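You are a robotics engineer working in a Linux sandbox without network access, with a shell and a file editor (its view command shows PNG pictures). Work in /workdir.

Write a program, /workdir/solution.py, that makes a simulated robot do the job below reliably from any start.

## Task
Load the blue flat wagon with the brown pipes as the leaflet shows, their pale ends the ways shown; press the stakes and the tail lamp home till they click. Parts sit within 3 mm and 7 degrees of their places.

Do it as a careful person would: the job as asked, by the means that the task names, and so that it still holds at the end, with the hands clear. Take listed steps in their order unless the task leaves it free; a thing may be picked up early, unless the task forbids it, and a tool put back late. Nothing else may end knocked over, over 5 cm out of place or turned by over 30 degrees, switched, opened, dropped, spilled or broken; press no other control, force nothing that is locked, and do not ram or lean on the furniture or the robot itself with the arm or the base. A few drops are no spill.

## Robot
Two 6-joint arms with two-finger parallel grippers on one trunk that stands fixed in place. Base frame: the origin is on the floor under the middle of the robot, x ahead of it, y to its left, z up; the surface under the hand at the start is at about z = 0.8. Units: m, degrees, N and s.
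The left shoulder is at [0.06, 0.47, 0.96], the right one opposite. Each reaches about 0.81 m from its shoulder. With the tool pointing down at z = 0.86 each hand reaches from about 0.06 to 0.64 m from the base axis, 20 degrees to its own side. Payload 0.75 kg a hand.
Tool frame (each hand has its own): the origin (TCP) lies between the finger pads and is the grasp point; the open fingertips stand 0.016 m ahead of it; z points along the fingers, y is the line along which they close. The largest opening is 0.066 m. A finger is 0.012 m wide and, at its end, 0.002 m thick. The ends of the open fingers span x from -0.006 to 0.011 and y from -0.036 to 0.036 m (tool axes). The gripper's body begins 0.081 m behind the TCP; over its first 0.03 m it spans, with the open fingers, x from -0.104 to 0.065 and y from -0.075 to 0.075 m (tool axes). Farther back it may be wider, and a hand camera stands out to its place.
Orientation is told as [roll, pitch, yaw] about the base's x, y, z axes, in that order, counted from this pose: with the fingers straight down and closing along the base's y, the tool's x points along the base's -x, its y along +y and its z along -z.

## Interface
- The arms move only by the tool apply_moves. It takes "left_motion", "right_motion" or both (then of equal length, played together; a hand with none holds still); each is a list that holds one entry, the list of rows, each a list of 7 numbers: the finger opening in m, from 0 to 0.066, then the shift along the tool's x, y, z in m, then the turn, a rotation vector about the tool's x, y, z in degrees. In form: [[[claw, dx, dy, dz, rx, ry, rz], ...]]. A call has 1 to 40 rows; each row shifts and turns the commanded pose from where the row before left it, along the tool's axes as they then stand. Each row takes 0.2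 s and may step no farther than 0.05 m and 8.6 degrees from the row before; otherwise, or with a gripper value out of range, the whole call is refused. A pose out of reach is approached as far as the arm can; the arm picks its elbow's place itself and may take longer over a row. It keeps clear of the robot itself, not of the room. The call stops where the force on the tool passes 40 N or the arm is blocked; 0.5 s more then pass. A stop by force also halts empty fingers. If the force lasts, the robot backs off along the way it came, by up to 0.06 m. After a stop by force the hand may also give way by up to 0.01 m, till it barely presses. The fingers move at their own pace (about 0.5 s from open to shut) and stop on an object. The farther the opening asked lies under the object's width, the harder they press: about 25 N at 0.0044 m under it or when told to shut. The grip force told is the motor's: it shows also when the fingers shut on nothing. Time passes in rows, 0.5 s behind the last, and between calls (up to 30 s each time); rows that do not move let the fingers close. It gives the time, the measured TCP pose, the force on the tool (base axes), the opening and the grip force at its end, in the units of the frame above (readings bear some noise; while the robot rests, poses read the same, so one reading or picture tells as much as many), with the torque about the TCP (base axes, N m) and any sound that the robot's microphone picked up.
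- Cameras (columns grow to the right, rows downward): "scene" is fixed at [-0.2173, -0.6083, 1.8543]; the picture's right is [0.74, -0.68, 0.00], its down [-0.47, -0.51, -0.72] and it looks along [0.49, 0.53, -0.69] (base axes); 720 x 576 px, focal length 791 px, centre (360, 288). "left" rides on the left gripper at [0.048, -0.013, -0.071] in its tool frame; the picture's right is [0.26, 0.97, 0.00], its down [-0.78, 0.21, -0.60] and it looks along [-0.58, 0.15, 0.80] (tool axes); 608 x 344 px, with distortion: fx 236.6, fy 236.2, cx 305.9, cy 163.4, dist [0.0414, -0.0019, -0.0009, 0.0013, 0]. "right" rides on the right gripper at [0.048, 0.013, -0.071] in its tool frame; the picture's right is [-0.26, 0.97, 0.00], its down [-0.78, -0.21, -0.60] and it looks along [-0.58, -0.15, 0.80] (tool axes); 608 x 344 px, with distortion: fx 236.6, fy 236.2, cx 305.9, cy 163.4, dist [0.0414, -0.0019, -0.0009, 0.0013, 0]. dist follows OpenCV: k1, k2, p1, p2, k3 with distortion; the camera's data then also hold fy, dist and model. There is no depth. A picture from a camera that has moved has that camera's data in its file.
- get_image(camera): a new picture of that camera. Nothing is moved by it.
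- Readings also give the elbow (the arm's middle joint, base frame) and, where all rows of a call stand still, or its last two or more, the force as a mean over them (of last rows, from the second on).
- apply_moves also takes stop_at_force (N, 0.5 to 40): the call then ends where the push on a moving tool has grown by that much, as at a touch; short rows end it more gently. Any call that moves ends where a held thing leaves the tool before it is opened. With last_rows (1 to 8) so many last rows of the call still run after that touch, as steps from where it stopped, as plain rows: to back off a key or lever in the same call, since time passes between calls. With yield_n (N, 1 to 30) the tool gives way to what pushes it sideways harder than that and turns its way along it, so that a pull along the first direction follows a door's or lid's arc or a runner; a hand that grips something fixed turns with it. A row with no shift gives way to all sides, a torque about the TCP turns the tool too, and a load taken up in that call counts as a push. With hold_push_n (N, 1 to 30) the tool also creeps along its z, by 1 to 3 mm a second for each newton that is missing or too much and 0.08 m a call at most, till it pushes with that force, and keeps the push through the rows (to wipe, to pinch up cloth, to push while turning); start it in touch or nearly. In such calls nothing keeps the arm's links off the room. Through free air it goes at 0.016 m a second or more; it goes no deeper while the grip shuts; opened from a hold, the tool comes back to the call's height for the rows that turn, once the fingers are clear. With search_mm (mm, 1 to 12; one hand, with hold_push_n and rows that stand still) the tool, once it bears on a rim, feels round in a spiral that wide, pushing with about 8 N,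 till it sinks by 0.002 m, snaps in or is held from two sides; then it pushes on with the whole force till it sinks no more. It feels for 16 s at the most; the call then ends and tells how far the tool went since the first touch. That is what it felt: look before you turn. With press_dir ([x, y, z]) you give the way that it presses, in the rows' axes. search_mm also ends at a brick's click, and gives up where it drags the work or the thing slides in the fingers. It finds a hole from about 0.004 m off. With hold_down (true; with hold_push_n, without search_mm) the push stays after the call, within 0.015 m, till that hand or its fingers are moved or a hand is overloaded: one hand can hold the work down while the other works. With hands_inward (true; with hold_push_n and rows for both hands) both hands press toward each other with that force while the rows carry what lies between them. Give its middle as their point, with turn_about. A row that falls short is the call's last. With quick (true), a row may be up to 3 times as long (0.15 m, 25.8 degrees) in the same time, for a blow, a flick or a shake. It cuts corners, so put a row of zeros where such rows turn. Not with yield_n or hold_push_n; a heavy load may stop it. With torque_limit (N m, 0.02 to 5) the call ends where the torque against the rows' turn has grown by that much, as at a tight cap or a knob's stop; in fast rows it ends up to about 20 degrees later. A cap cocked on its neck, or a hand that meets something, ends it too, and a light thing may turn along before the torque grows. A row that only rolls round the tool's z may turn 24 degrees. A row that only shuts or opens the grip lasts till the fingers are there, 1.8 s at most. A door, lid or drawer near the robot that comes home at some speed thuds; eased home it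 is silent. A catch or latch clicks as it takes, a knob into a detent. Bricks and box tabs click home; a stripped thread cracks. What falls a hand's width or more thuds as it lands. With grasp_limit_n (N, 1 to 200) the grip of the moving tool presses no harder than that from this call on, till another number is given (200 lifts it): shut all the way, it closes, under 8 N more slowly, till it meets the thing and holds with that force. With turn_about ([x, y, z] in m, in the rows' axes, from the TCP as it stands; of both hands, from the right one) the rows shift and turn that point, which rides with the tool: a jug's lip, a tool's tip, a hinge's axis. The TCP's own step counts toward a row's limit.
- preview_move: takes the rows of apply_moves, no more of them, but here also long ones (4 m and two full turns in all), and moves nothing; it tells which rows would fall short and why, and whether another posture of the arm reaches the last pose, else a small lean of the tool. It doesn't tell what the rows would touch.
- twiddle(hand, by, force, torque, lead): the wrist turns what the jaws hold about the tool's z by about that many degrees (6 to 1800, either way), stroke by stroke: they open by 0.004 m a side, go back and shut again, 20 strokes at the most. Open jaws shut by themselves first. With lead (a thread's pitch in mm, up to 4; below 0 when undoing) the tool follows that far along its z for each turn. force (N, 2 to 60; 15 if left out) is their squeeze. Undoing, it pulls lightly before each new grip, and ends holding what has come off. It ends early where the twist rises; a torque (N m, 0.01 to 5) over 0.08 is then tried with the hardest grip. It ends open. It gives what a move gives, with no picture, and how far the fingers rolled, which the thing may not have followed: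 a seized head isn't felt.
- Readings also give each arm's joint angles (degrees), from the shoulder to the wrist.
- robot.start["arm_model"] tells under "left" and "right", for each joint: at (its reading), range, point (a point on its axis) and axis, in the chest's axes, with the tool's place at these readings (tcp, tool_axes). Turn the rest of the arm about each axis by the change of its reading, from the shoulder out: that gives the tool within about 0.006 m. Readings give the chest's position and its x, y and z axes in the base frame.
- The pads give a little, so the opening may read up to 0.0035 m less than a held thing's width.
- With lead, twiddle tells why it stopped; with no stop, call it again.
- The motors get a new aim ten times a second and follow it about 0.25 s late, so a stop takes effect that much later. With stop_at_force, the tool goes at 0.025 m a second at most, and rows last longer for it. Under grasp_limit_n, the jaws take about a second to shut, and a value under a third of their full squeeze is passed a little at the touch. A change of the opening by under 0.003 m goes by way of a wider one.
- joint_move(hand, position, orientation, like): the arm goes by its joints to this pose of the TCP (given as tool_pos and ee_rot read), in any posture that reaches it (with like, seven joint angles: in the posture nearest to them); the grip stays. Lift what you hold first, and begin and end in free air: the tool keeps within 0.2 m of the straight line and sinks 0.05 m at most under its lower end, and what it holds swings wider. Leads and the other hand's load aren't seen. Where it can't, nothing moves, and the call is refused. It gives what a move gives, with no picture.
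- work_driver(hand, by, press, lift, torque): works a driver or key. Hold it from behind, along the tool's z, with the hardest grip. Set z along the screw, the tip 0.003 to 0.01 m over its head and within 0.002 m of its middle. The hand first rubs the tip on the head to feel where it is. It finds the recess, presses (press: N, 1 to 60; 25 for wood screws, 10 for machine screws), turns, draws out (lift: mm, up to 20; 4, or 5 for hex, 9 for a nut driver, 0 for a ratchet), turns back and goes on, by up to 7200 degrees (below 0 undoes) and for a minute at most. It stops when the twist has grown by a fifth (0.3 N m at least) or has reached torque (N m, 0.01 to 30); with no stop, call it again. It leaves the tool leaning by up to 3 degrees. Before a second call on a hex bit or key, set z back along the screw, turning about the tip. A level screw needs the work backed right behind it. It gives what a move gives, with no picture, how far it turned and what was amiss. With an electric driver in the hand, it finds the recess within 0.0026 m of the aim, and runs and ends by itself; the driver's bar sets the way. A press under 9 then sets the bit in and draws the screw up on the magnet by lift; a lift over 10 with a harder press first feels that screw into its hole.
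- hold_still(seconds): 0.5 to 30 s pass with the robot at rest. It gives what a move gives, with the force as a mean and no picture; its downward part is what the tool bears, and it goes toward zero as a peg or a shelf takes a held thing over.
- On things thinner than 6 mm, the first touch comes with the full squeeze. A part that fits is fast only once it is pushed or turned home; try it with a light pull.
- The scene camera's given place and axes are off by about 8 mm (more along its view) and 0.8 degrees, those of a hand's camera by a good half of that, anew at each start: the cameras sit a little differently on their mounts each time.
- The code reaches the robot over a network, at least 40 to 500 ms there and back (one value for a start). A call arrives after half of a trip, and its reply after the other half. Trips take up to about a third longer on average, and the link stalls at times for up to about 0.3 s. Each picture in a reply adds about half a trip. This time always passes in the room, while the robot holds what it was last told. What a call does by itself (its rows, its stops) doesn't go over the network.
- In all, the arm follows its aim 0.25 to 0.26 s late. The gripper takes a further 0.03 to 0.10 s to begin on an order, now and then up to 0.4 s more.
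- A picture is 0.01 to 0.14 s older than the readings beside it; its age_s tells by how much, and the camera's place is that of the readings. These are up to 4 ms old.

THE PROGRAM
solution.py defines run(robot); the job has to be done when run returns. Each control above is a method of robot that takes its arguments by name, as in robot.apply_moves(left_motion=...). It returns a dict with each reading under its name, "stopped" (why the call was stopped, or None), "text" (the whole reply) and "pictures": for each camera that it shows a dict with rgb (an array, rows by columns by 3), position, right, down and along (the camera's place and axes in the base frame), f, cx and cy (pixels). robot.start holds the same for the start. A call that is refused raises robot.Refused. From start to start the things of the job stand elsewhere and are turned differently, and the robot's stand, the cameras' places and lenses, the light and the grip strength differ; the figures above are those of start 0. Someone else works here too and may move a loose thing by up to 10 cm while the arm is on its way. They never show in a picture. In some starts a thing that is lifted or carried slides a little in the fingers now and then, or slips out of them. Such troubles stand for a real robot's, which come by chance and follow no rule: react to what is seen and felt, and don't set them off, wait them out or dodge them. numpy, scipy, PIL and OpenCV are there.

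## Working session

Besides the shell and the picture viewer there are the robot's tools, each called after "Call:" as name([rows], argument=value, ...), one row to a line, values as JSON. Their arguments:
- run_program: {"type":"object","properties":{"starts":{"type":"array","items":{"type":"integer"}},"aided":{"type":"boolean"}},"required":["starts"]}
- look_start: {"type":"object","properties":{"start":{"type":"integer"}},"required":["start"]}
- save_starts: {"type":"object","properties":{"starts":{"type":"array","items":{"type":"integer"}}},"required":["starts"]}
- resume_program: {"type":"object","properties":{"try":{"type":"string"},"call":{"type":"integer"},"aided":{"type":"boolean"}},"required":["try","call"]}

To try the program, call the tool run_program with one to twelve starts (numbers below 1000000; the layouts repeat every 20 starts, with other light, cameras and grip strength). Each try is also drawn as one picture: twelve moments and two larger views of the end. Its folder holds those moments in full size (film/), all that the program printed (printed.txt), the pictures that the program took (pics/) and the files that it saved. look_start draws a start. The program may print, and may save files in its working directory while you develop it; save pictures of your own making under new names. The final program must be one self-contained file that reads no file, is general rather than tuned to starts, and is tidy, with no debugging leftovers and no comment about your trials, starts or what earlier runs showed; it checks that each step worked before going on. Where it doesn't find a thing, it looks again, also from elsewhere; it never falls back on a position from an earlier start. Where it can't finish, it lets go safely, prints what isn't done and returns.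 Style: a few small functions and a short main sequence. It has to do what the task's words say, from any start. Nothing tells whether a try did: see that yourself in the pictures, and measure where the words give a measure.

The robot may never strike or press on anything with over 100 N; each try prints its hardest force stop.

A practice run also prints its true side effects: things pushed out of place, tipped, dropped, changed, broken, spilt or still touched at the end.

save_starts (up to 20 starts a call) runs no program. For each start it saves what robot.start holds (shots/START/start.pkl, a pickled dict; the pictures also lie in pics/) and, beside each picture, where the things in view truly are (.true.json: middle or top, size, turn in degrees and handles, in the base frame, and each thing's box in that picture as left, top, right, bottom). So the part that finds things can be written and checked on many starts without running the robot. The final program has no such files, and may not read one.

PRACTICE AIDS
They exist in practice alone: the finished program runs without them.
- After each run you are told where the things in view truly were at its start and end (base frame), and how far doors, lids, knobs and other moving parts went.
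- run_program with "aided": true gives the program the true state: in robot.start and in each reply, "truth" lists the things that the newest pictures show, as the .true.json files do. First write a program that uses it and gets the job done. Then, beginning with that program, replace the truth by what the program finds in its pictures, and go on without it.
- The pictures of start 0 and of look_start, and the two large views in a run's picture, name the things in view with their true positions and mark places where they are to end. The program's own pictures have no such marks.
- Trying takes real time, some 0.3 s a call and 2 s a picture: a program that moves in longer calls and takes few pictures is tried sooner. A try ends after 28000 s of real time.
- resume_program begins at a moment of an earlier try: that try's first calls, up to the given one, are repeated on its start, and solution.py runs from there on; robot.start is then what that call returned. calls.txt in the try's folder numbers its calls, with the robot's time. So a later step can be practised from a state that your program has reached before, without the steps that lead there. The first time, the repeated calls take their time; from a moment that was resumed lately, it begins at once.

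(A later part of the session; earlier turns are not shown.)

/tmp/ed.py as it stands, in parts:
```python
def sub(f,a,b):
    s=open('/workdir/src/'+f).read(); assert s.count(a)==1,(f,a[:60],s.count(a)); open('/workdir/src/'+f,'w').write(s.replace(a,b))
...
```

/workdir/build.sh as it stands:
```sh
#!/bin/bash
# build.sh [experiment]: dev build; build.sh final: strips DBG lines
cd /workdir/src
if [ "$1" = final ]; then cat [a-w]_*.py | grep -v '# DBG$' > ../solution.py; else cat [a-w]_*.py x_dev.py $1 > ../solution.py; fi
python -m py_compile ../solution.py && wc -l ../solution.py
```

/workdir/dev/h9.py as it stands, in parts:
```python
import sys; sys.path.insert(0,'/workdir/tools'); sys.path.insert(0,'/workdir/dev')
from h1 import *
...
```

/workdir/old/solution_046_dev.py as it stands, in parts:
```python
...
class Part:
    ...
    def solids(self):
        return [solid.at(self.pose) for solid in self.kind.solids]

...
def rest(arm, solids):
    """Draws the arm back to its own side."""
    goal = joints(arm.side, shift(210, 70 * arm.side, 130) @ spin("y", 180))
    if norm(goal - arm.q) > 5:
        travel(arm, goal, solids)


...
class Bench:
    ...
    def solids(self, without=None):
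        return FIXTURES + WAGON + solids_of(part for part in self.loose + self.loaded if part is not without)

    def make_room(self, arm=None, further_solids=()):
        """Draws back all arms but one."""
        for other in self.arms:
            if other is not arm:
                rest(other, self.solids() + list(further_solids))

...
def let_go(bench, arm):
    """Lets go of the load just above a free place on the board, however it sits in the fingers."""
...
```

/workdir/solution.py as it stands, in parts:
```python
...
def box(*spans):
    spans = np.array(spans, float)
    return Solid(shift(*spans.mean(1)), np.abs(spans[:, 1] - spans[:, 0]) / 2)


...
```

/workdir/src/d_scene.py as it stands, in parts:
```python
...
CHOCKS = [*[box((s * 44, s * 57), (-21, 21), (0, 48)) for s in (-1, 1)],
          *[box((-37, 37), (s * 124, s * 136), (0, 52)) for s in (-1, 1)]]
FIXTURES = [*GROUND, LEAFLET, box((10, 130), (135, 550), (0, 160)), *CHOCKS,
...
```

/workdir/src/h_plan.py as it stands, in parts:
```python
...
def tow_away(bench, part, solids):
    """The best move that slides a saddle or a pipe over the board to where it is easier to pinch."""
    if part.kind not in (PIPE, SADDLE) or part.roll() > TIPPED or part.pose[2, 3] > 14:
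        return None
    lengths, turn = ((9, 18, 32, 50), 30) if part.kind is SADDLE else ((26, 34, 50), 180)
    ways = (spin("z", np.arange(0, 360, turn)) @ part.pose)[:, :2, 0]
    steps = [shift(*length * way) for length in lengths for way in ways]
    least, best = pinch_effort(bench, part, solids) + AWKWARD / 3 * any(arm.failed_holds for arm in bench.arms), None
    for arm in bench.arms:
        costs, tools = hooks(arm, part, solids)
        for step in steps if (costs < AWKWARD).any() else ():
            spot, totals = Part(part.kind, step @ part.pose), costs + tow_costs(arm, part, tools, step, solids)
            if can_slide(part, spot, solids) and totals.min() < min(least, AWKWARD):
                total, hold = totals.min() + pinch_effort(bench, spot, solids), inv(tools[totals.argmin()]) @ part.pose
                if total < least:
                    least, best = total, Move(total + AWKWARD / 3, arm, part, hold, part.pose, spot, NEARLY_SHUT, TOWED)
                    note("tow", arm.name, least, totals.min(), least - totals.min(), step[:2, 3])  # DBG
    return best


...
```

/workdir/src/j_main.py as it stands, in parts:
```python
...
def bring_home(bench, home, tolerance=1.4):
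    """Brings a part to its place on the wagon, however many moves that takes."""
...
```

```bash
cd /workdir; cat src/i_handle.py | grep -v '# DBG$'
```

```text
# ---------------------------------------------------------------- taking and placing

IN_PADS, GENTLE = np.array([1, 0, 1, 0, 1, 0]), 6


def glide(arm, *tools, step=4.0, touching=False):
    """Takes the tool through poses along straight lines."""
    legs = [straight(arm, start, end, step) for start, end in zip((arm.tool(), *tools), tools)]
    arm.follow(np.vstack(legs), touching)


def is_holding(arm, kind):
    return kind.width - 4.5 < arm.width < kind.width + 7 and arm.opening == 0


def clearest_view(arm, part, options, solids):
    """The picture that shows most of a part; an option is a posture, an opening and a cost."""
    view = copy.deepcopy(arm.last_view)

    def worth(option):
        view.q, view.width, cost = option
        arm.locate(view)
        return part.edges(view, solids, np.eye(4))[1] - cost

    if not options:
        raise Setback(f"the {part.kind.name} cannot be looked at")
    q, opening, _ = max(options, key=worth)
    travel(arm, q, solids + part.solids())
    arm.grip(opening)
    return arm.look()


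def near_views(arm, move, solids):
    """Ways to look at a part from near the place where the fingers go in."""
    options = []
    for opening, back, rise in itertools.product((WIDE_OPEN, move.opening), (90, 60, 32), (0, 35, 80)):
        q = arm.solve(shift(z=rise) @ move.source @ inv(move.hold) @ shift(z=-back))
        if not np.isnan(q[0]) and min(clearance(arm, q, solids, width) for width in (opening, arm.opening)) > 5:
            options.append((q, opening, 0.004 * (rise + abs(back - 80))))
    return options


def far_views(arm, part, solids):
    q, tilt = viewpoints(arm, part.pose[:3, 3], (150, 190, 230), solids)
    return [(q[k], arm.opening, tilt[k] / 200 + norm(q[k] - arm.q) / 600) for k in CHANCE.permutation(len(q))[:120]]


def look_closely(move, part, solids):
    """Fits a part that is about to be taken; where much of it is hidden, from two sides."""
    arm, spread, everything = move.arm, (2.5, 2.5, 0.7, 0.7, 0.7, 2.5), solids + part.solids()
    views = [clearest_view(arm, part, near_views(arm, move, everything) or far_views(arm, part, everything), solids)]
    fit = fit_resting(views, part, spread, solids)
    if fit.seen < 0.6 and part.kind is SADDLE:
        with contextlib.suppress(Setback):
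            views.append(clearest_view(arm, part, far_views(arm, part, everything), solids))
            fit = fit_resting(views, part, spread, solids)
    return fit


def approach(bench, move):
    """Looks at the part from close by and goes up to it; returns the part as seen and the tool's pose at it."""
    arm, kind, solids = move.arm, move.part.kind, bench.solids(move.part)
    part = Part(kind, move.source)
    fit = look_closely(move, part, solids)
    if fit.share < 0.4 and not part.is_on_wagon():
        bench.loose.remove(move.part)
        raise Setback(f"the {kind.name} is not where it was")
    part.pose = move.part.pose = fit.pose
    if part.pose[:3, 0] @ move.source[:3, 0] < 0:
        raise Setback("the pipe lies the other way round")
    tool = part.pose @ inv(move.hold)
    arm.grip(move.opening)
    travel(arm, arm.solve(tool @ shift(z=-APPROACH)), solids + part.solids(), 8)
    bench.loose.remove(move.part)
    return part, tool


def tow(bench, move):
    """Slides a part over the board with the shut fingertips; the target becomes the place that it gets to."""
    arm, (part, tool) = move.arm, approach(bench, move)
    step, move.target.pose = shift(*(move.target.pose - part.pose)[:2, 3]), part.pose
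    if come_to(arm, shift(z=5) @ tool):
        glide(arm, shift(z=-2.5) @ tool, step=1.5, touching=True)
        resting = shift(z=(arm.tool() - tool)[2, 3] - 0.6) @ tool
        glide(arm, resting, step @ resting, step=1.5, touching=True)
        way = (arm.tool() - tool)[:2, 3]
        move.target.pose = shift(*way * max(1 - 3 / norm(way), 0)) @ part.pose
    away = shift(*-3 * (part.kind is PIPE) * unit(step[:2, 3])) @ arm.tool()
    glide(arm, away, shift(z=8) @ away, shift(z=8) @ away @ shift(z=-APPROACH), step=3, touching=True)
    arm.failed_holds.append(move.hold)


def take(bench, move):
    """Grips a part and notes how it sits in the fingers."""
    arm, kind, (part, tool) = move.arm, move.part.kind, approach(bench, move)
    if come_to(arm, tool):
        arm.grip(0, GENTLE if move.manner is ASKEW else FULL_SQUEEZE)
    if not is_holding(arm, kind):
        release(arm, part)
        raise Setback(f"the fingers did not get the {kind.name}")
    offset = untwist(inv(arm.tool() @ PADS) @ part.pose @ inv(move.hold) @ PADS)
    arm.hold = squared(kind, PADS @ twist([offset * IN_PADS]) @ inv(PADS) @ move.hold)[0]
    arm.load, arm.unturned = Part(kind, arm.hold), Part(kind, inv(arm.tool()) @ part.pose)
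    if kind is PIPE:
        arm.grip(0)


def come_to(arm, tool):
    """Brings the pads exactly to their place, unless something is in the way."""
    glide(arm, tool @ shift(z=-26), tool @ shift(z=-1.5))
    aim = tool
    for attempt, (enough, too_far) in enumerate(((1.2, np.inf), (1.2, 7), (1.4, 6), (1.8, 5), (2.5, 4.5), (3.5, 3.5))):
        left = ((tool - arm.tool()) @ PADS)[:3, 3]
        if norm(left) <= enough:
            break
        if norm(left) > too_far:
            return False
        aim = shift(*0.5 * (attempt > 0) * np.clip(left, -2.5, 2.5)) @ aim
        glide(arm, aim, touching=attempt > 0 or norm(left) > 3)
    if norm((aim - tool)[:3, 3]) > 1.5:  # or the hand would spring past its place as the fingers shut
        glide(arm, tool, touching=True)
    return True


def lift(arm, part, solids):
    """Lifts the load clear; from the board it is first drawn away from what it could catch on."""
    tool, balls, things = arm.tool(), arm.load_balls(), [solid for solid in solids if solid not in GROUND]
    gap = (distance(moved(shift(z=(8, 24, 40)) @ tool, balls[:, :3]), things) - balls[:, 3]).min()
    if gap > 9 or part.is_on_wagon() or part.is_standing():
        return glide(arm, shift(z=part.rise()) @ tool, step=6)
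    pads = shift(*(tool @ PADS)[:3, 3])
    changes = np.linspace(0, 1, 1200)[:, None] * (18, 22, 0, 0, 0, 16) * CHANCE.normal(size=(1200, 6))
    tools = np.stack([shift(z=height) @ pads @ twist(share * changes) @ inv(pads) @ tool
                      for share, height in ((0.2, 5), (0.6, 7), (1, 8), (1, 22), (1, 36), (1, 50))], 1)
    q = arm.solve(tools)
    usable = ~np.isnan(q).any((1, 2)) | ~changes.any(1)
    changes, tools, (centres, radii) = changes[usable], tools[usable], arm.body(np.nan_to_num(q[usable]), arm.width)
    hand_gaps = (distance(centres, solids, 60.0) - radii).min(2)
    load_gaps = (distance(moved(tools, balls[:, :3]), things) - balls[:, 3]).min(2)
    costs = (np.exp(1 - hand_gaps / 2).sum(1) + np.exp(1.5 - load_gaps / 3.5) @ (0, 0.1, 0.3, 1, 1, 1)
             + norm(changes) / 40)
    best = costs.argmin()
    if load_gaps[best, 3:].min() < 1:
        glide(arm, shift(z=-7) @ tools[best, 2], step=3, touching=True)
        release(arm, part)
        raise Setback(f"the {part.kind.name} could only be drawn aside")
    glide(arm, *tools[best, [0, 2, 5]], step=3, touching=True)


def release(arm, part):
    """Takes the pressure off, opens the fingers and backs away."""
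    arm.follow(arm.q[None], touching=True)
    arm.grip(max(part.opening(), arm.width + 6))
    arm.load = None
    path = straight(arm, arm.tool(), arm.tool() @ shift(z=-APPROACH))
    arm.follow(np.vstack([arm.q, path[~np.isnan(path[:, 0])]]))


def see_load(arm, view, solids):
    """Fits the load's pose in the fingers, allowing that it may have slid."""
    kind, tool = arm.load.kind, arm.tool(view.q)
    arm.locate(view, [arm.side])

    def fit_from(along, across, turn, spread):
        pose = tool @ PADS @ spin("y", turn) @ inv(PADS) @ arm.hold @ shift(along, 0, across)
        return fit_part([view], Part(kind, pose), tool @ PADS, spread, solids)

    fit = fit_from(0, 0, 0, (1, 0.3, 1, 0.4, 0.4 if kind is LAMP else 1.5, 0.4))
    slides = list(itertools.product((0, -7, 7), (0, -6, 6), (0, -10, 10)))
    if fit.share < 0.45:
        slides += itertools.product((-39, -31, -23, -15, 15, 23, 31, 39), [0], (0, -10, 10))
    fits = [fit_from(*start, (3, 0.3, 3, 0.4, 6, 0.4)) for start in slides]
    slid = max(fits, key=lambda fit: fit.merit + fit.support)
    if min(slid.merit - fit.merit, slid.support - fit.support) > 6 and slid.share > 0.36:
        fit, arm.hold = slid, inv(tool) @ slid.pose
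    arm.load.pose, arm.unturned = inv(tool) @ fit.pose, None
    arm.locate(view)
    return Part(kind, fit.pose)


def see_wagon(bench, view, solids):
    """Where the wagon seems to be in a picture that also shows further solids."""
    stakes = [other for other in bench.loaded if other.kind is STAKE]
    fit = fit_wagon(view, bench.solids() + solids, (1, 1, 1, 0.3, 0.3, 0.3), blurs=FINE, stakes=stakes)
    return fit.pose


def fitting(bench, arm, target):
    """The target, turned as suits the way that the load sits in the fingers."""
    (cost,), (pose,) = reach_costs(arm, target, bench.solids(), arm.load.pose[None], 2.5, 0.4 * JOINT_RESERVE)
    if cost >= OUT_OF_REACH:
        raise Setback(f"the {target.kind.name} does not sit right in the fingers")
    return Part(target.kind, pose)


def sight(bench, arm, target):
    """Sees the load in the fingers; returns the pose that a target seems to have from here."""
    if not is_holding(arm, arm.load.kind):
        raise Setback(f"the {arm.load.kind.name} has slipped out of the fingers")
    view, hold = arm.look(), arm.hold
    held = see_load(arm, view, bench.solids())
    if arm.hold is not hold:
        fitting(bench, arm, target)
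    wagon = see_wagon(bench, view, held.solids())
    return wagon @ target.pose


def miss(arm, goal):
    """How far the load is from a pose, with the height taken at its higher end."""
    ends = arm.load.kind.balls[[0, -1], :3]
    offsets = moved(arm.tool() @ arm.load.pose, ends) - moved(goal, ends)
    return np.r_[offsets[:, :2].mean(0), offsets[:, 2].max()]


def lower(arm, goal, *heights, step=2.0, touching=True):
    glide(arm, *[shift(z=height) @ goal @ inv(arm.load.pose) for height in heights], step=step, touching=touching)
    return miss(arm, goal)


def rub(arm, goal, height):
    """Rubs the load in small circles over what it has caught on, so that it drops in where it can."""
    radii, angles = np.linspace(0.6, 1.8, 36), np.linspace(0, 1080, 36)
    offsets = shift(*(radii[:, None] * spin("z", angles)[:, :3, 0] + height * Z).T)
    arm.follow(arm.solve(offsets @ goal @ inv(arm.load.pose)), touching=True)
    return lower(arm, goal, height)


def feed_in(arm, aim, gate, seat):
    """Lowers the load past the height where it meets a hole or a pin, trying a little aside where it catches.

    `aim` sights the pose it is to get; `seat` takes it the rest of the way and tells whether it is home.
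    """
    goal, left = aim(), np.zeros(3)
    for attempt in range(12):
        lower(arm, goal, gate + 7, step=3, touching=False)
        x, y, yaw = CHANCE.normal(size=3) * np.clip(0.25 * (attempt - 1), 0, 0.8) - np.clip(left, -2, 2) * (0.5, 0.5, 0)
        goal = aim()
        goal = shift(*goal[:3, 3] + (x, y, 0)) @ spin("z", 0.5 * yaw) @ shift(*-goal[:3, 3]) @ goal
        left = lower(arm, goal, gate + 4, gate - 8, step=1.2)
        height = left[2]
        if height > gate - 3.5 and attempt > 1 and arm.load.kind is not STAKE:
            height = rub(arm, goal, gate - 8)[2]
        if height < gate - 3.5 and seat(arm, goal):
            return
    raise Setback(f"the {arm.load.kind.name} does not go in")


def set_down(arm, goal):
    return lower(arm, goal, 3, -2)[2] < 4


def press_home(arm, goal):
    for height in (-1, -4, -7, -11):
        if not arm.has_clicked and miss(arm, goal)[2] < 7.5:
            lower(arm, goal, height)
    return arm.has_clicked


def slide(arm, length):
    """Moves a pipe along its grooves until the readings show that it has gone that far."""
    goal = aim = shift(y=length, z=0.7) @ arm.tool()
    for attempt in range(5):
        left = ((goal - arm.tool()) @ PADS)[1, 3]
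        if abs(left) < 0.5:
            break
        aim = shift(y=np.clip(left, -1.5, 1.5) * (attempt > 0)) @ aim
        glide(arm, aim, step=1.5, touching=True)


def lay_pipe(bench, arm, target):
    lower(arm, sight(bench, arm, target), 20, step=3, touching=False)
    goal = sight(bench, arm, target)
    if lower(arm, goal, 6)[2] < 9:
        lower(arm, goal, -0.5)
    if miss(arm, goal)[2] > 17:
        raise Setback("the pipe does not go in")
    slide(arm, -miss(arm, goal)[1])


def put(bench, arm, target):
    """Puts the load down and lets go of it."""
    target, arm.has_clicked = fitting(bench, arm, target), False
    travel(arm, arm.solve(shift(z=target.rise()) @ target.pose @ inv(arm.load.pose)), bench.solids())
    if not target.is_on_wagon():
        lower(arm, target.pose, 10, -0.5)
    elif target.kind is PIPE:
        lay_pipe(bench, arm, target)
    elif target.kind is SADDLE:
        feed_in(arm, lambda: sight(bench, arm, target), STAKE_TOP + 4 - target.pose[2, 3], set_down)
    else:
        feed_in(arm, lambda: sight(bench, arm, target), SOCKET_TOP - DECK - 0.5, press_home)
    release(arm, target)


def let_go(bench, arm):
    """Lets go of the load just above a free place on the board, however it sits in the fingers."""
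    balls = np.vstack([arm.load_balls(), (3.5, 0, 10, 7)])
    spots = [spot.pose[:2, 3] for spot in layovers(Part(SADDLE, np.eye(4)), bench.solids() + bench.clutter)]
    places = shift(*np.transpose(spots or LOOKOUTS[:2]), 1 + (balls[:, 2] + balls[:, 3]).max())
    tools = (places[:, None] @ headings(PIPE)[::6] @ spin("y", 180)).reshape(-1, 4, 4)
    q = arm.solve(tools, JOINT_RESERVE)
    gaps = clearance(arm, np.nan_to_num(q), [solid for solid in bench.solids() if solid not in GROUND])
    tool = tools[np.where(np.isnan(q[:, 0]), -np.inf, gaps).argmax()]
    travel(arm, arm.solve(shift(z=30) @ tool), bench.solids())
    glide(arm, tool, touching=True)
    release(arm, arm.load)


def check_spot(bench, move):
    """Makes sure that nothing has come to lie where a part is to be put down on the board."""
    arm, spot = move.arm, move.target
    colours = ColourMap(look_at(arm, spot.pose[:3, 3], (190, 230), bench.solids()), arm.tint, bench.solids())
    points = moved(spot.pose, spot.kind.skin)
    names = ["brown", "yellow", "red"] + ["wood"] * int(distance(points, GROUND[1:]).min() > 5)
    points = points[distance(points, move.part.solids()) > 25]
    covered = sum(evidence([colours], name, points) for name in names) > 0.5
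    if covered.sum() > 8:
        bench.clutter += spot.solids()
        bench.loose = [part for part in bench.loose if norm((part.pose - spot.pose)[:3, 3]) > 160]
        raise Setback(f"something lies where the {spot.kind.name} was to be put down")


def inspect(bench, arm, target):
    """A part as a steep picture shows it, or None if neither arm sees it at its place."""
    is_pipe = target.kind is PIPE
    point, lengths = moved(target.pose, 50 * is_pipe * X[None])[0], (150, 190)

    def effort(viewer):
        return steepest_viewpoint(viewer, point, lengths, bench.solids() + target.solids())[0] + 8 * (viewer is not arm)

    for viewer in sorted(bench.arms, key=effort):
        with contextlib.suppress(Setback):
            bench.make_room(viewer, target.solids())
            view = look_at(viewer, point, lengths, bench.solids() + target.solids())
            held = Part(STAKE, viewer.tool() @ viewer.load.pose).solids() if viewer.load else []
            wagon = see_wagon(bench, view, target.solids() + held)
            solids = [solid.at(wagon) for solid in bench.solids()] + held
            expected = Part(target.kind, wagon @ target.pose)
            fit = fit_resting([view], expected, (2, 2.5, 1, 1, 1, 2), solids, range(-24, 25, 6))
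            if fit.share > 0.35 and fit.seen > 0.25:
                return Part(target.kind, inv(wagon) @ fit.pose)
    return None
```

```bash
cd /workdir; cat src/j_main.py; cat src/x_dev.py
```

```text
# ---------------------------------------------------------------- the job

def is_in_line(part, home):
    """Whether a part lies at its place on the wagon, or only too far along it."""
    offset = abs(part.pose - home.pose)
    return home.is_on_wagon() and offset[0, 3] < 4 and offset[2, 3] < 6 and offset[:3, 0].max() < 0.12


def is_fast(move):
    """Whether a stake or the lamp has clicked home."""
    return move.arm.has_clicked and move.target.kind in (STAKE, LAMP) and move.target.is_on_wagon()


def carry(bench, move):
    """Makes a move; after a mishap the hand is freed first."""
    arm, move.arm.has_clicked = move.arm, False
    bench.make_room(arm)
    if move.manner is TOWED:
        return tow(bench, move)
    if not move.target.is_on_wagon():
        check_spot(bench, move)
    try:
        take(bench, move)
        if move.part.kind is PIPE and is_in_line(move.part, move.target):
            slide(arm, (move.target.pose - move.part.pose)[1, 3])
            release(arm, move.target)
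        else:
            lift(arm, move.part, bench.solids())
            note("lifted", arm.width, arm.force)  # DBG
            put(bench, arm, move.target)
        arm.failed_holds.clear()
    except Setback:
        free_hand(bench, move)
        raise


def put_back(bench, arm, source):
    """Puts the load back where it came from, or else somewhere on the board."""
    with contextlib.suppress(Setback):
        if is_holding(arm, source.kind):
            glide(arm, shift(z=Part(source.kind, arm.tool() @ arm.load.pose).rise()) @ arm.tool())
    for place in [source] + layovers(source, bench.solids() + bench.clutter):
        with contextlib.suppress(Setback):
            if arm.load and is_holding(arm, source.kind):
                put(bench, arm, place)
    if arm.load and is_holding(arm, source.kind):
        let_go(bench, arm)


def free_hand(bench, move):
    """After a mishap, puts down what the hand still holds and opens it."""
    arm = move.arm
    arm.failed_holds.append(move.hold)
    with contextlib.suppress(Setback):
        if arm.load and not is_fast(move):
            put_back(bench, arm, move.part)
    if arm.opening == 0:
        release(arm, move.part)


def hemmed_in(bench, steps):
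    """The loose parts that would be hard to take once the wagon is loaded."""
    return [part for part in bench.loose if part.kind is not STAKE
            and least_effort(bench, part, bench.solids(part) + solids_of(steps)) > AWKWARD / 2]


def can_wait(move, coming):
    """Whether a part can as well be towed later, when fewer things lie around it."""
    q = move.arm.solve(move.source @ inv(move.hold))
    return move.manner is TOWED and clearance(move.arm, q, solids_of(coming), move.opening) > 20


def clear_away(bench, steps):
    """Moves parts that the load would hem in into the open."""
    staying = []
    for _ in range(16):
        part = next((part for part in hemmed_in(bench, steps) if part not in staying), None)
        if not part:
            break
        staying.append(part)
        last = max(index for index, step in enumerate(steps) if step.kind is part.kind)
        with contextlib.suppress(Setback):
            move = plan(bench, [part], steps[last], steps[:last])
            if can_wait(move, steps[:last]):
                bench.waiting.append(part)
            elif move.target is not steps[last] and move.cost < 4 * AWKWARD:
                staying.remove(part)
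                make_move(bench, move)


def choices(bench, kind):
    """The parts to choose from: one that lies on something goes first, then pipes that hem in a saddle."""
    parts = [part for part in bench.loose if part.kind is kind]
    if not parts:
        raise Setback(f"no {kind.name} is to be found")
    top = max(parts, key=lambda part: part.pose[2, 3])
    if top.pose[2, 3] > kind.rests[0][2, 3] + 6:
        return [top]
    waiting = solids_of(part for part in bench.waiting if part.kind is SADDLE)
    near = [part for part in parts if distance(part.balls()[:, :3], waiting, 60.0).min() < 50]
    return near if near and kind is PIPE else parts


def is_home(part, home, tolerance):
    return is_in_line(part, home) and abs(part.pose - home.pose)[1, 3] < (tolerance if part.kind is PIPE else 4)


def take_stock(bench, arm, place, is_likely=True):
    """Notes how a part lies that was let go at a place, or else searches for it."""
    missing = bench.missing(place.kind)
    can_be_told = place.roll() < TIPPED and not (place.kind is LAMP and place.is_on_wagon())
    part = inspect(bench, arm, place) if can_be_told else None
    if part and part.kind is PIPE and is_in_line(part, place):
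        part.pose = shift(y=(part.pose - place.pose)[1, 3]) @ place.pose
    if part:
        return bench.loose.append(part)
    bench.find_missing(place.pose[:3, 3])
    if is_likely and place.is_on_wagon() and bench.missing(place.kind) == missing:
        print(f"A {place.kind.name} that was put on the wagon shows neither there nor anywhere else.")
        bench.loose.append(Part(place.kind, place.pose))


def make_move(bench, move):
    """Makes a move and finds out how things lie after it."""
    arm, target, went_well = move.arm, move.target, True
    try:
        carry(bench, move)
    except Setback as setback:
        report(setback)
        went_well = False
    is_near = norm((arm.tool() - target.pose)[:2, 3]) < 90
    if is_fast(move):
        bench.loaded.append(target)
    elif went_well or is_near and target.is_on_wagon() and bench.missing(target.kind):
        take_stock(bench, arm, target, went_well)
    else:
        bench.find_missing(arm.tool()[:3, 3])


def bring_home(bench, home, tolerance=1.4):
    """Brings a part to its place on the wagon, however many moves that takes."""
    for attempt in range(14):
        for part in [part for part in bench.loose if part.kind is home.kind and part.kind in (PIPE, SADDLE)]:
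            if is_home(part, home, min(tolerance + 0.2 * attempt, 2.6)):
                bench.loose.remove(part)
                bench.loaded.append(home)
        if home in bench.loaded:
            return
        if bench.missing(home.kind):
            bench.find_missing(home.pose[:3, 3])
        make_move(bench, plan(bench, choices(bench, home.kind), home))
    raise Setback(f"a {home.kind.name} could not be put in place")


def recheck(bench, home):
    """Looks whether a pipe still lies at its place, and if not moves it back."""
    bench.loaded.remove(home)
    take_stock(bench, bench.right, home)
    bring_home(bench, home, 2.2)


def run(robot):
    robot = Spy(robot)  # DBG
    bench, steps = Bench(robot), leaflet()
    try:
        bench.get_bearings()
        clear_away(bench, steps)
        for home in steps:
            bring_home(bench, home)
        for home in steps[-3:-1]:
            recheck(bench, home)
    except (Setback, robot.Refused) as problem:
        left_over = ", ".join(step.kind.name for step in steps if step not in bench.loaded)
        print(f"Not finished: {problem}. Still to go on the wagon: {left_over}.")
    with contextlib.suppress(Setback, robot.Refused):
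        bench.make_room()
    print(round(robot.t), robot.n, round(time.process_time()))  # DBG
# ---------------------------------------------------------------- development only
import pickle, time, traceback
NOTES = []
LOGFILE = None
CURRENT = {}
def fmt(x):
    if isinstance(x, (np.ndarray, list, tuple)) and np.asarray(x).dtype != object and np.asarray(x).dtype.kind in 'fi':
        return '[' + ' '.join('%.2f' % v for v in np.ravel(x)) + ']'
    return '%.2f' % x if isinstance(x, (float, np.floating)) else str(x)
def note(kind, *a):
    global LOGFILE
    if LOGFILE is None: LOGFILE = open('log.txt', 'w'); CURRENT['pkl'] = open('notes.pkl', 'wb')
    rb = CURRENT.get('robot')
    if kind == 'view':
        v = a[1]; v.number = rb.n
        rec = (kind, a[0], dict(rgb=v.rgb, q=v.q, width=v.width, pose=v.pose, n=rb.n, truth=rb.truth, **v.lens)); a = (a[0], v.pose[:3, 3], v.pose[:3, 2])
    else: rec = (kind, *a)
    try: pickle.dump(rec, CURRENT['pkl']); CURRENT['pkl'].flush()
    except Exception: pass
    if kind not in ('mount', 'overlay') and (kind != 'follow' or a[-1]):
        LOGFILE.write('%d %.0f %s %s\n' % (rb.n if rb else 0, rb.t if rb else 0, kind, ' '.join(fmt(x) for x in a))); LOGFILE.flush()
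class Spy:
    def __init__(self, robot):
        self.robot, self.start, self.Refused, self.n, self.t, self.truth = robot, robot.start, robot.Refused, 0, 0, robot.start.get('truth')
        CURRENT['robot'] = self
    def __getattr__(self, name):
        def call(**k):
            r = getattr(self.robot, name)(**k); self.n += 1; self.t = r.get('time', self.t); self.truth = r.get('truth', self.truth)
            odd = {key: v for key, v in r.items() if not key.startswith(('left', 'right', 'chest', 'stops so')) and key not in ('text', 'pictures', 'truth', 'time') and v}
            if odd: note('reply', name, odd, [l for l in r['text'].split('\n') if not l.startswith(('left_', 'right_', 'chest', 'time', 'left joints', 'right joints'))])
            return r
        return call
```

```bash
cd /workdir; grep -n "^CHOCKS" -A2 old/solution_046_dev.py; nproc; python - <<'E'
import sys
sys.path.insert(0,'/workdir/tools')
from ed import *
sub('j_main.py','def bring_home(bench, home, tolerance=1.4):','def bring_home(bench, home, tolerance=1.15):')
sub('j_main.py','''    with contextlib.suppress(Setback, robot.Refused):
        bench.make_room()
''','''    for arm in bench.arms:
        with contextlib.suppress(Setback, robot.Refused):
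            if arm.load:
                let_go(bench, arm)
            rest(arm, bench.solids())
''')
E
cat tools/ed.py; grep -n "def tight_costs" -A10 src/h_plan.py
```

```text
576:CHOCKS = [*[box((s * 44, s * 57), (-21, 21), (0, 48)) for s in (-1, 1)],
577-          *[box((-34, 34), (s * 124, s * 134), (0, 52)) for s in (-1, 1)]]
578-FIXTURES = [*GROUND, LEAFLET, box((10, 130), (135, 550), (0, 160)), *CHOCKS,
2
def sub(f,a,b):
    s=open('/workdir/src/'+f).read(); assert s.count(a)==1,(f,a[:60],s.count(a)); open('/workdir/src/'+f,'w').write(s.replace(a,b))
def cut(f,a,b,new):
    """replace from the start of a up to (not including) b"""
    s=open('/workdir/src/'+f).read(); assert s.count(a)==1,(f,a,s.count(a)); i=s.index(a); j=s.index(b,i+1) if b else len(s); open('/workdir/src/'+f,'w').write(s[:i]+new+s[j:])
150:def tight_costs(arm, tools, openings, part, solids):
151-    """Tool costs where room is short: board and leaflet may be grazed, but a light push tips the wagon."""
152-    grazed = {GROUND[0]: GROUND[0].at(shift(z=-4)), LEAFLET: LEAFLET.at(shift(y=7))}
153-    costs = tool_costs(arm, tools, openings, part.rise(), [grazed.get(solid, solid) for solid in solids], 9)
154-    usable, skin = costs < OUT_OF_REACH, finger_skin()
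155-    skin = skin + np.multiply.outer(np.broadcast_to(openings, costs.shape)[usable] / 2, np.sign(skin) * Y)
156-    for weight, things in ((10, WAGON), (4, CHOCKS)):
157-        costs[usable] += weight * np.exp(-distance(moved(tools[usable], skin), things, 12.0).min(1) / 1.5)
158-    return costs
159-
160-
```

```bash
cd /workdir; python - <<'E'
import sys
sys.path.insert(0,'/workdir/tools')
from ed import *
sub('d_scene.py','box((-37, 37), (s * 124, s * 136), (0, 52))','box((-34, 34), (s * 124, s * 134), (0, 52))')
E
./build.sh final; python dev/lint.py; ./build.sh; diff solution.py old/solution_046_dev.py; cp solution.py old/solution_047_dev.py
```

```text
2029 ../solution.py
dups [] unused []
undefined glide {'touching', 'step'}
undefined lower {'touching', 'step'}
clean
2099 ../solution.py
138d137
< OVEREXPOSED = np.log(246 + 12)
262,263c261
<         colour = view.logarithm()
<         red, yellow = np.moveaxis(-np.diff(colour) - tint, -1, 0)
---
>         red, yellow = np.moveaxis(-np.diff(view.logarithm()) - tint, -1, 0)
267,270c265
<         is_bleached = (colour[..., 0] > OVEREXPOSED) & (yellow < 0.5)  # wood then loses its red and looks yellow
<         red = np.where(is_bleached, np.maximum(red, 0.6 * yellow), red)
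<         others = maps["brown"] + maps["red"] + maps["yellow"] * ~is_bleached
<         maps["wood"] = np.clip((red + yellow - 0.08) / 0.15, 0, 1) * np.clip(1 - others, 0, 1)
---
>         maps["wood"] = np.clip((red + yellow - 0.08) / 0.15, 0, 1) * np.clip(1 - sum(maps.values()), 0, 1)
886c881
<     """The board's colour in one camera, from its brightest and greyest pixels that are not overexposed."""
---
>     """The board's colour in one camera, from its brightest and greyest pixels."""
890d884
<     colour = colour[colour.max(1) < OVEREXPOSED]
2027c2021
< def bring_home(bench, home, tolerance=1.15):
---
> def bring_home(bench, home, tolerance=1.4):
2062,2066c2056,2057
<     for arm in bench.arms:
<         with contextlib.suppress(Setback, robot.Refused):
<             if arm.load:
<                 let_go(bench, arm)
<             rest(arm, bench.solids())
---
>     with contextlib.suppress(Setback, robot.Refused):
>         bench.make_room()
```

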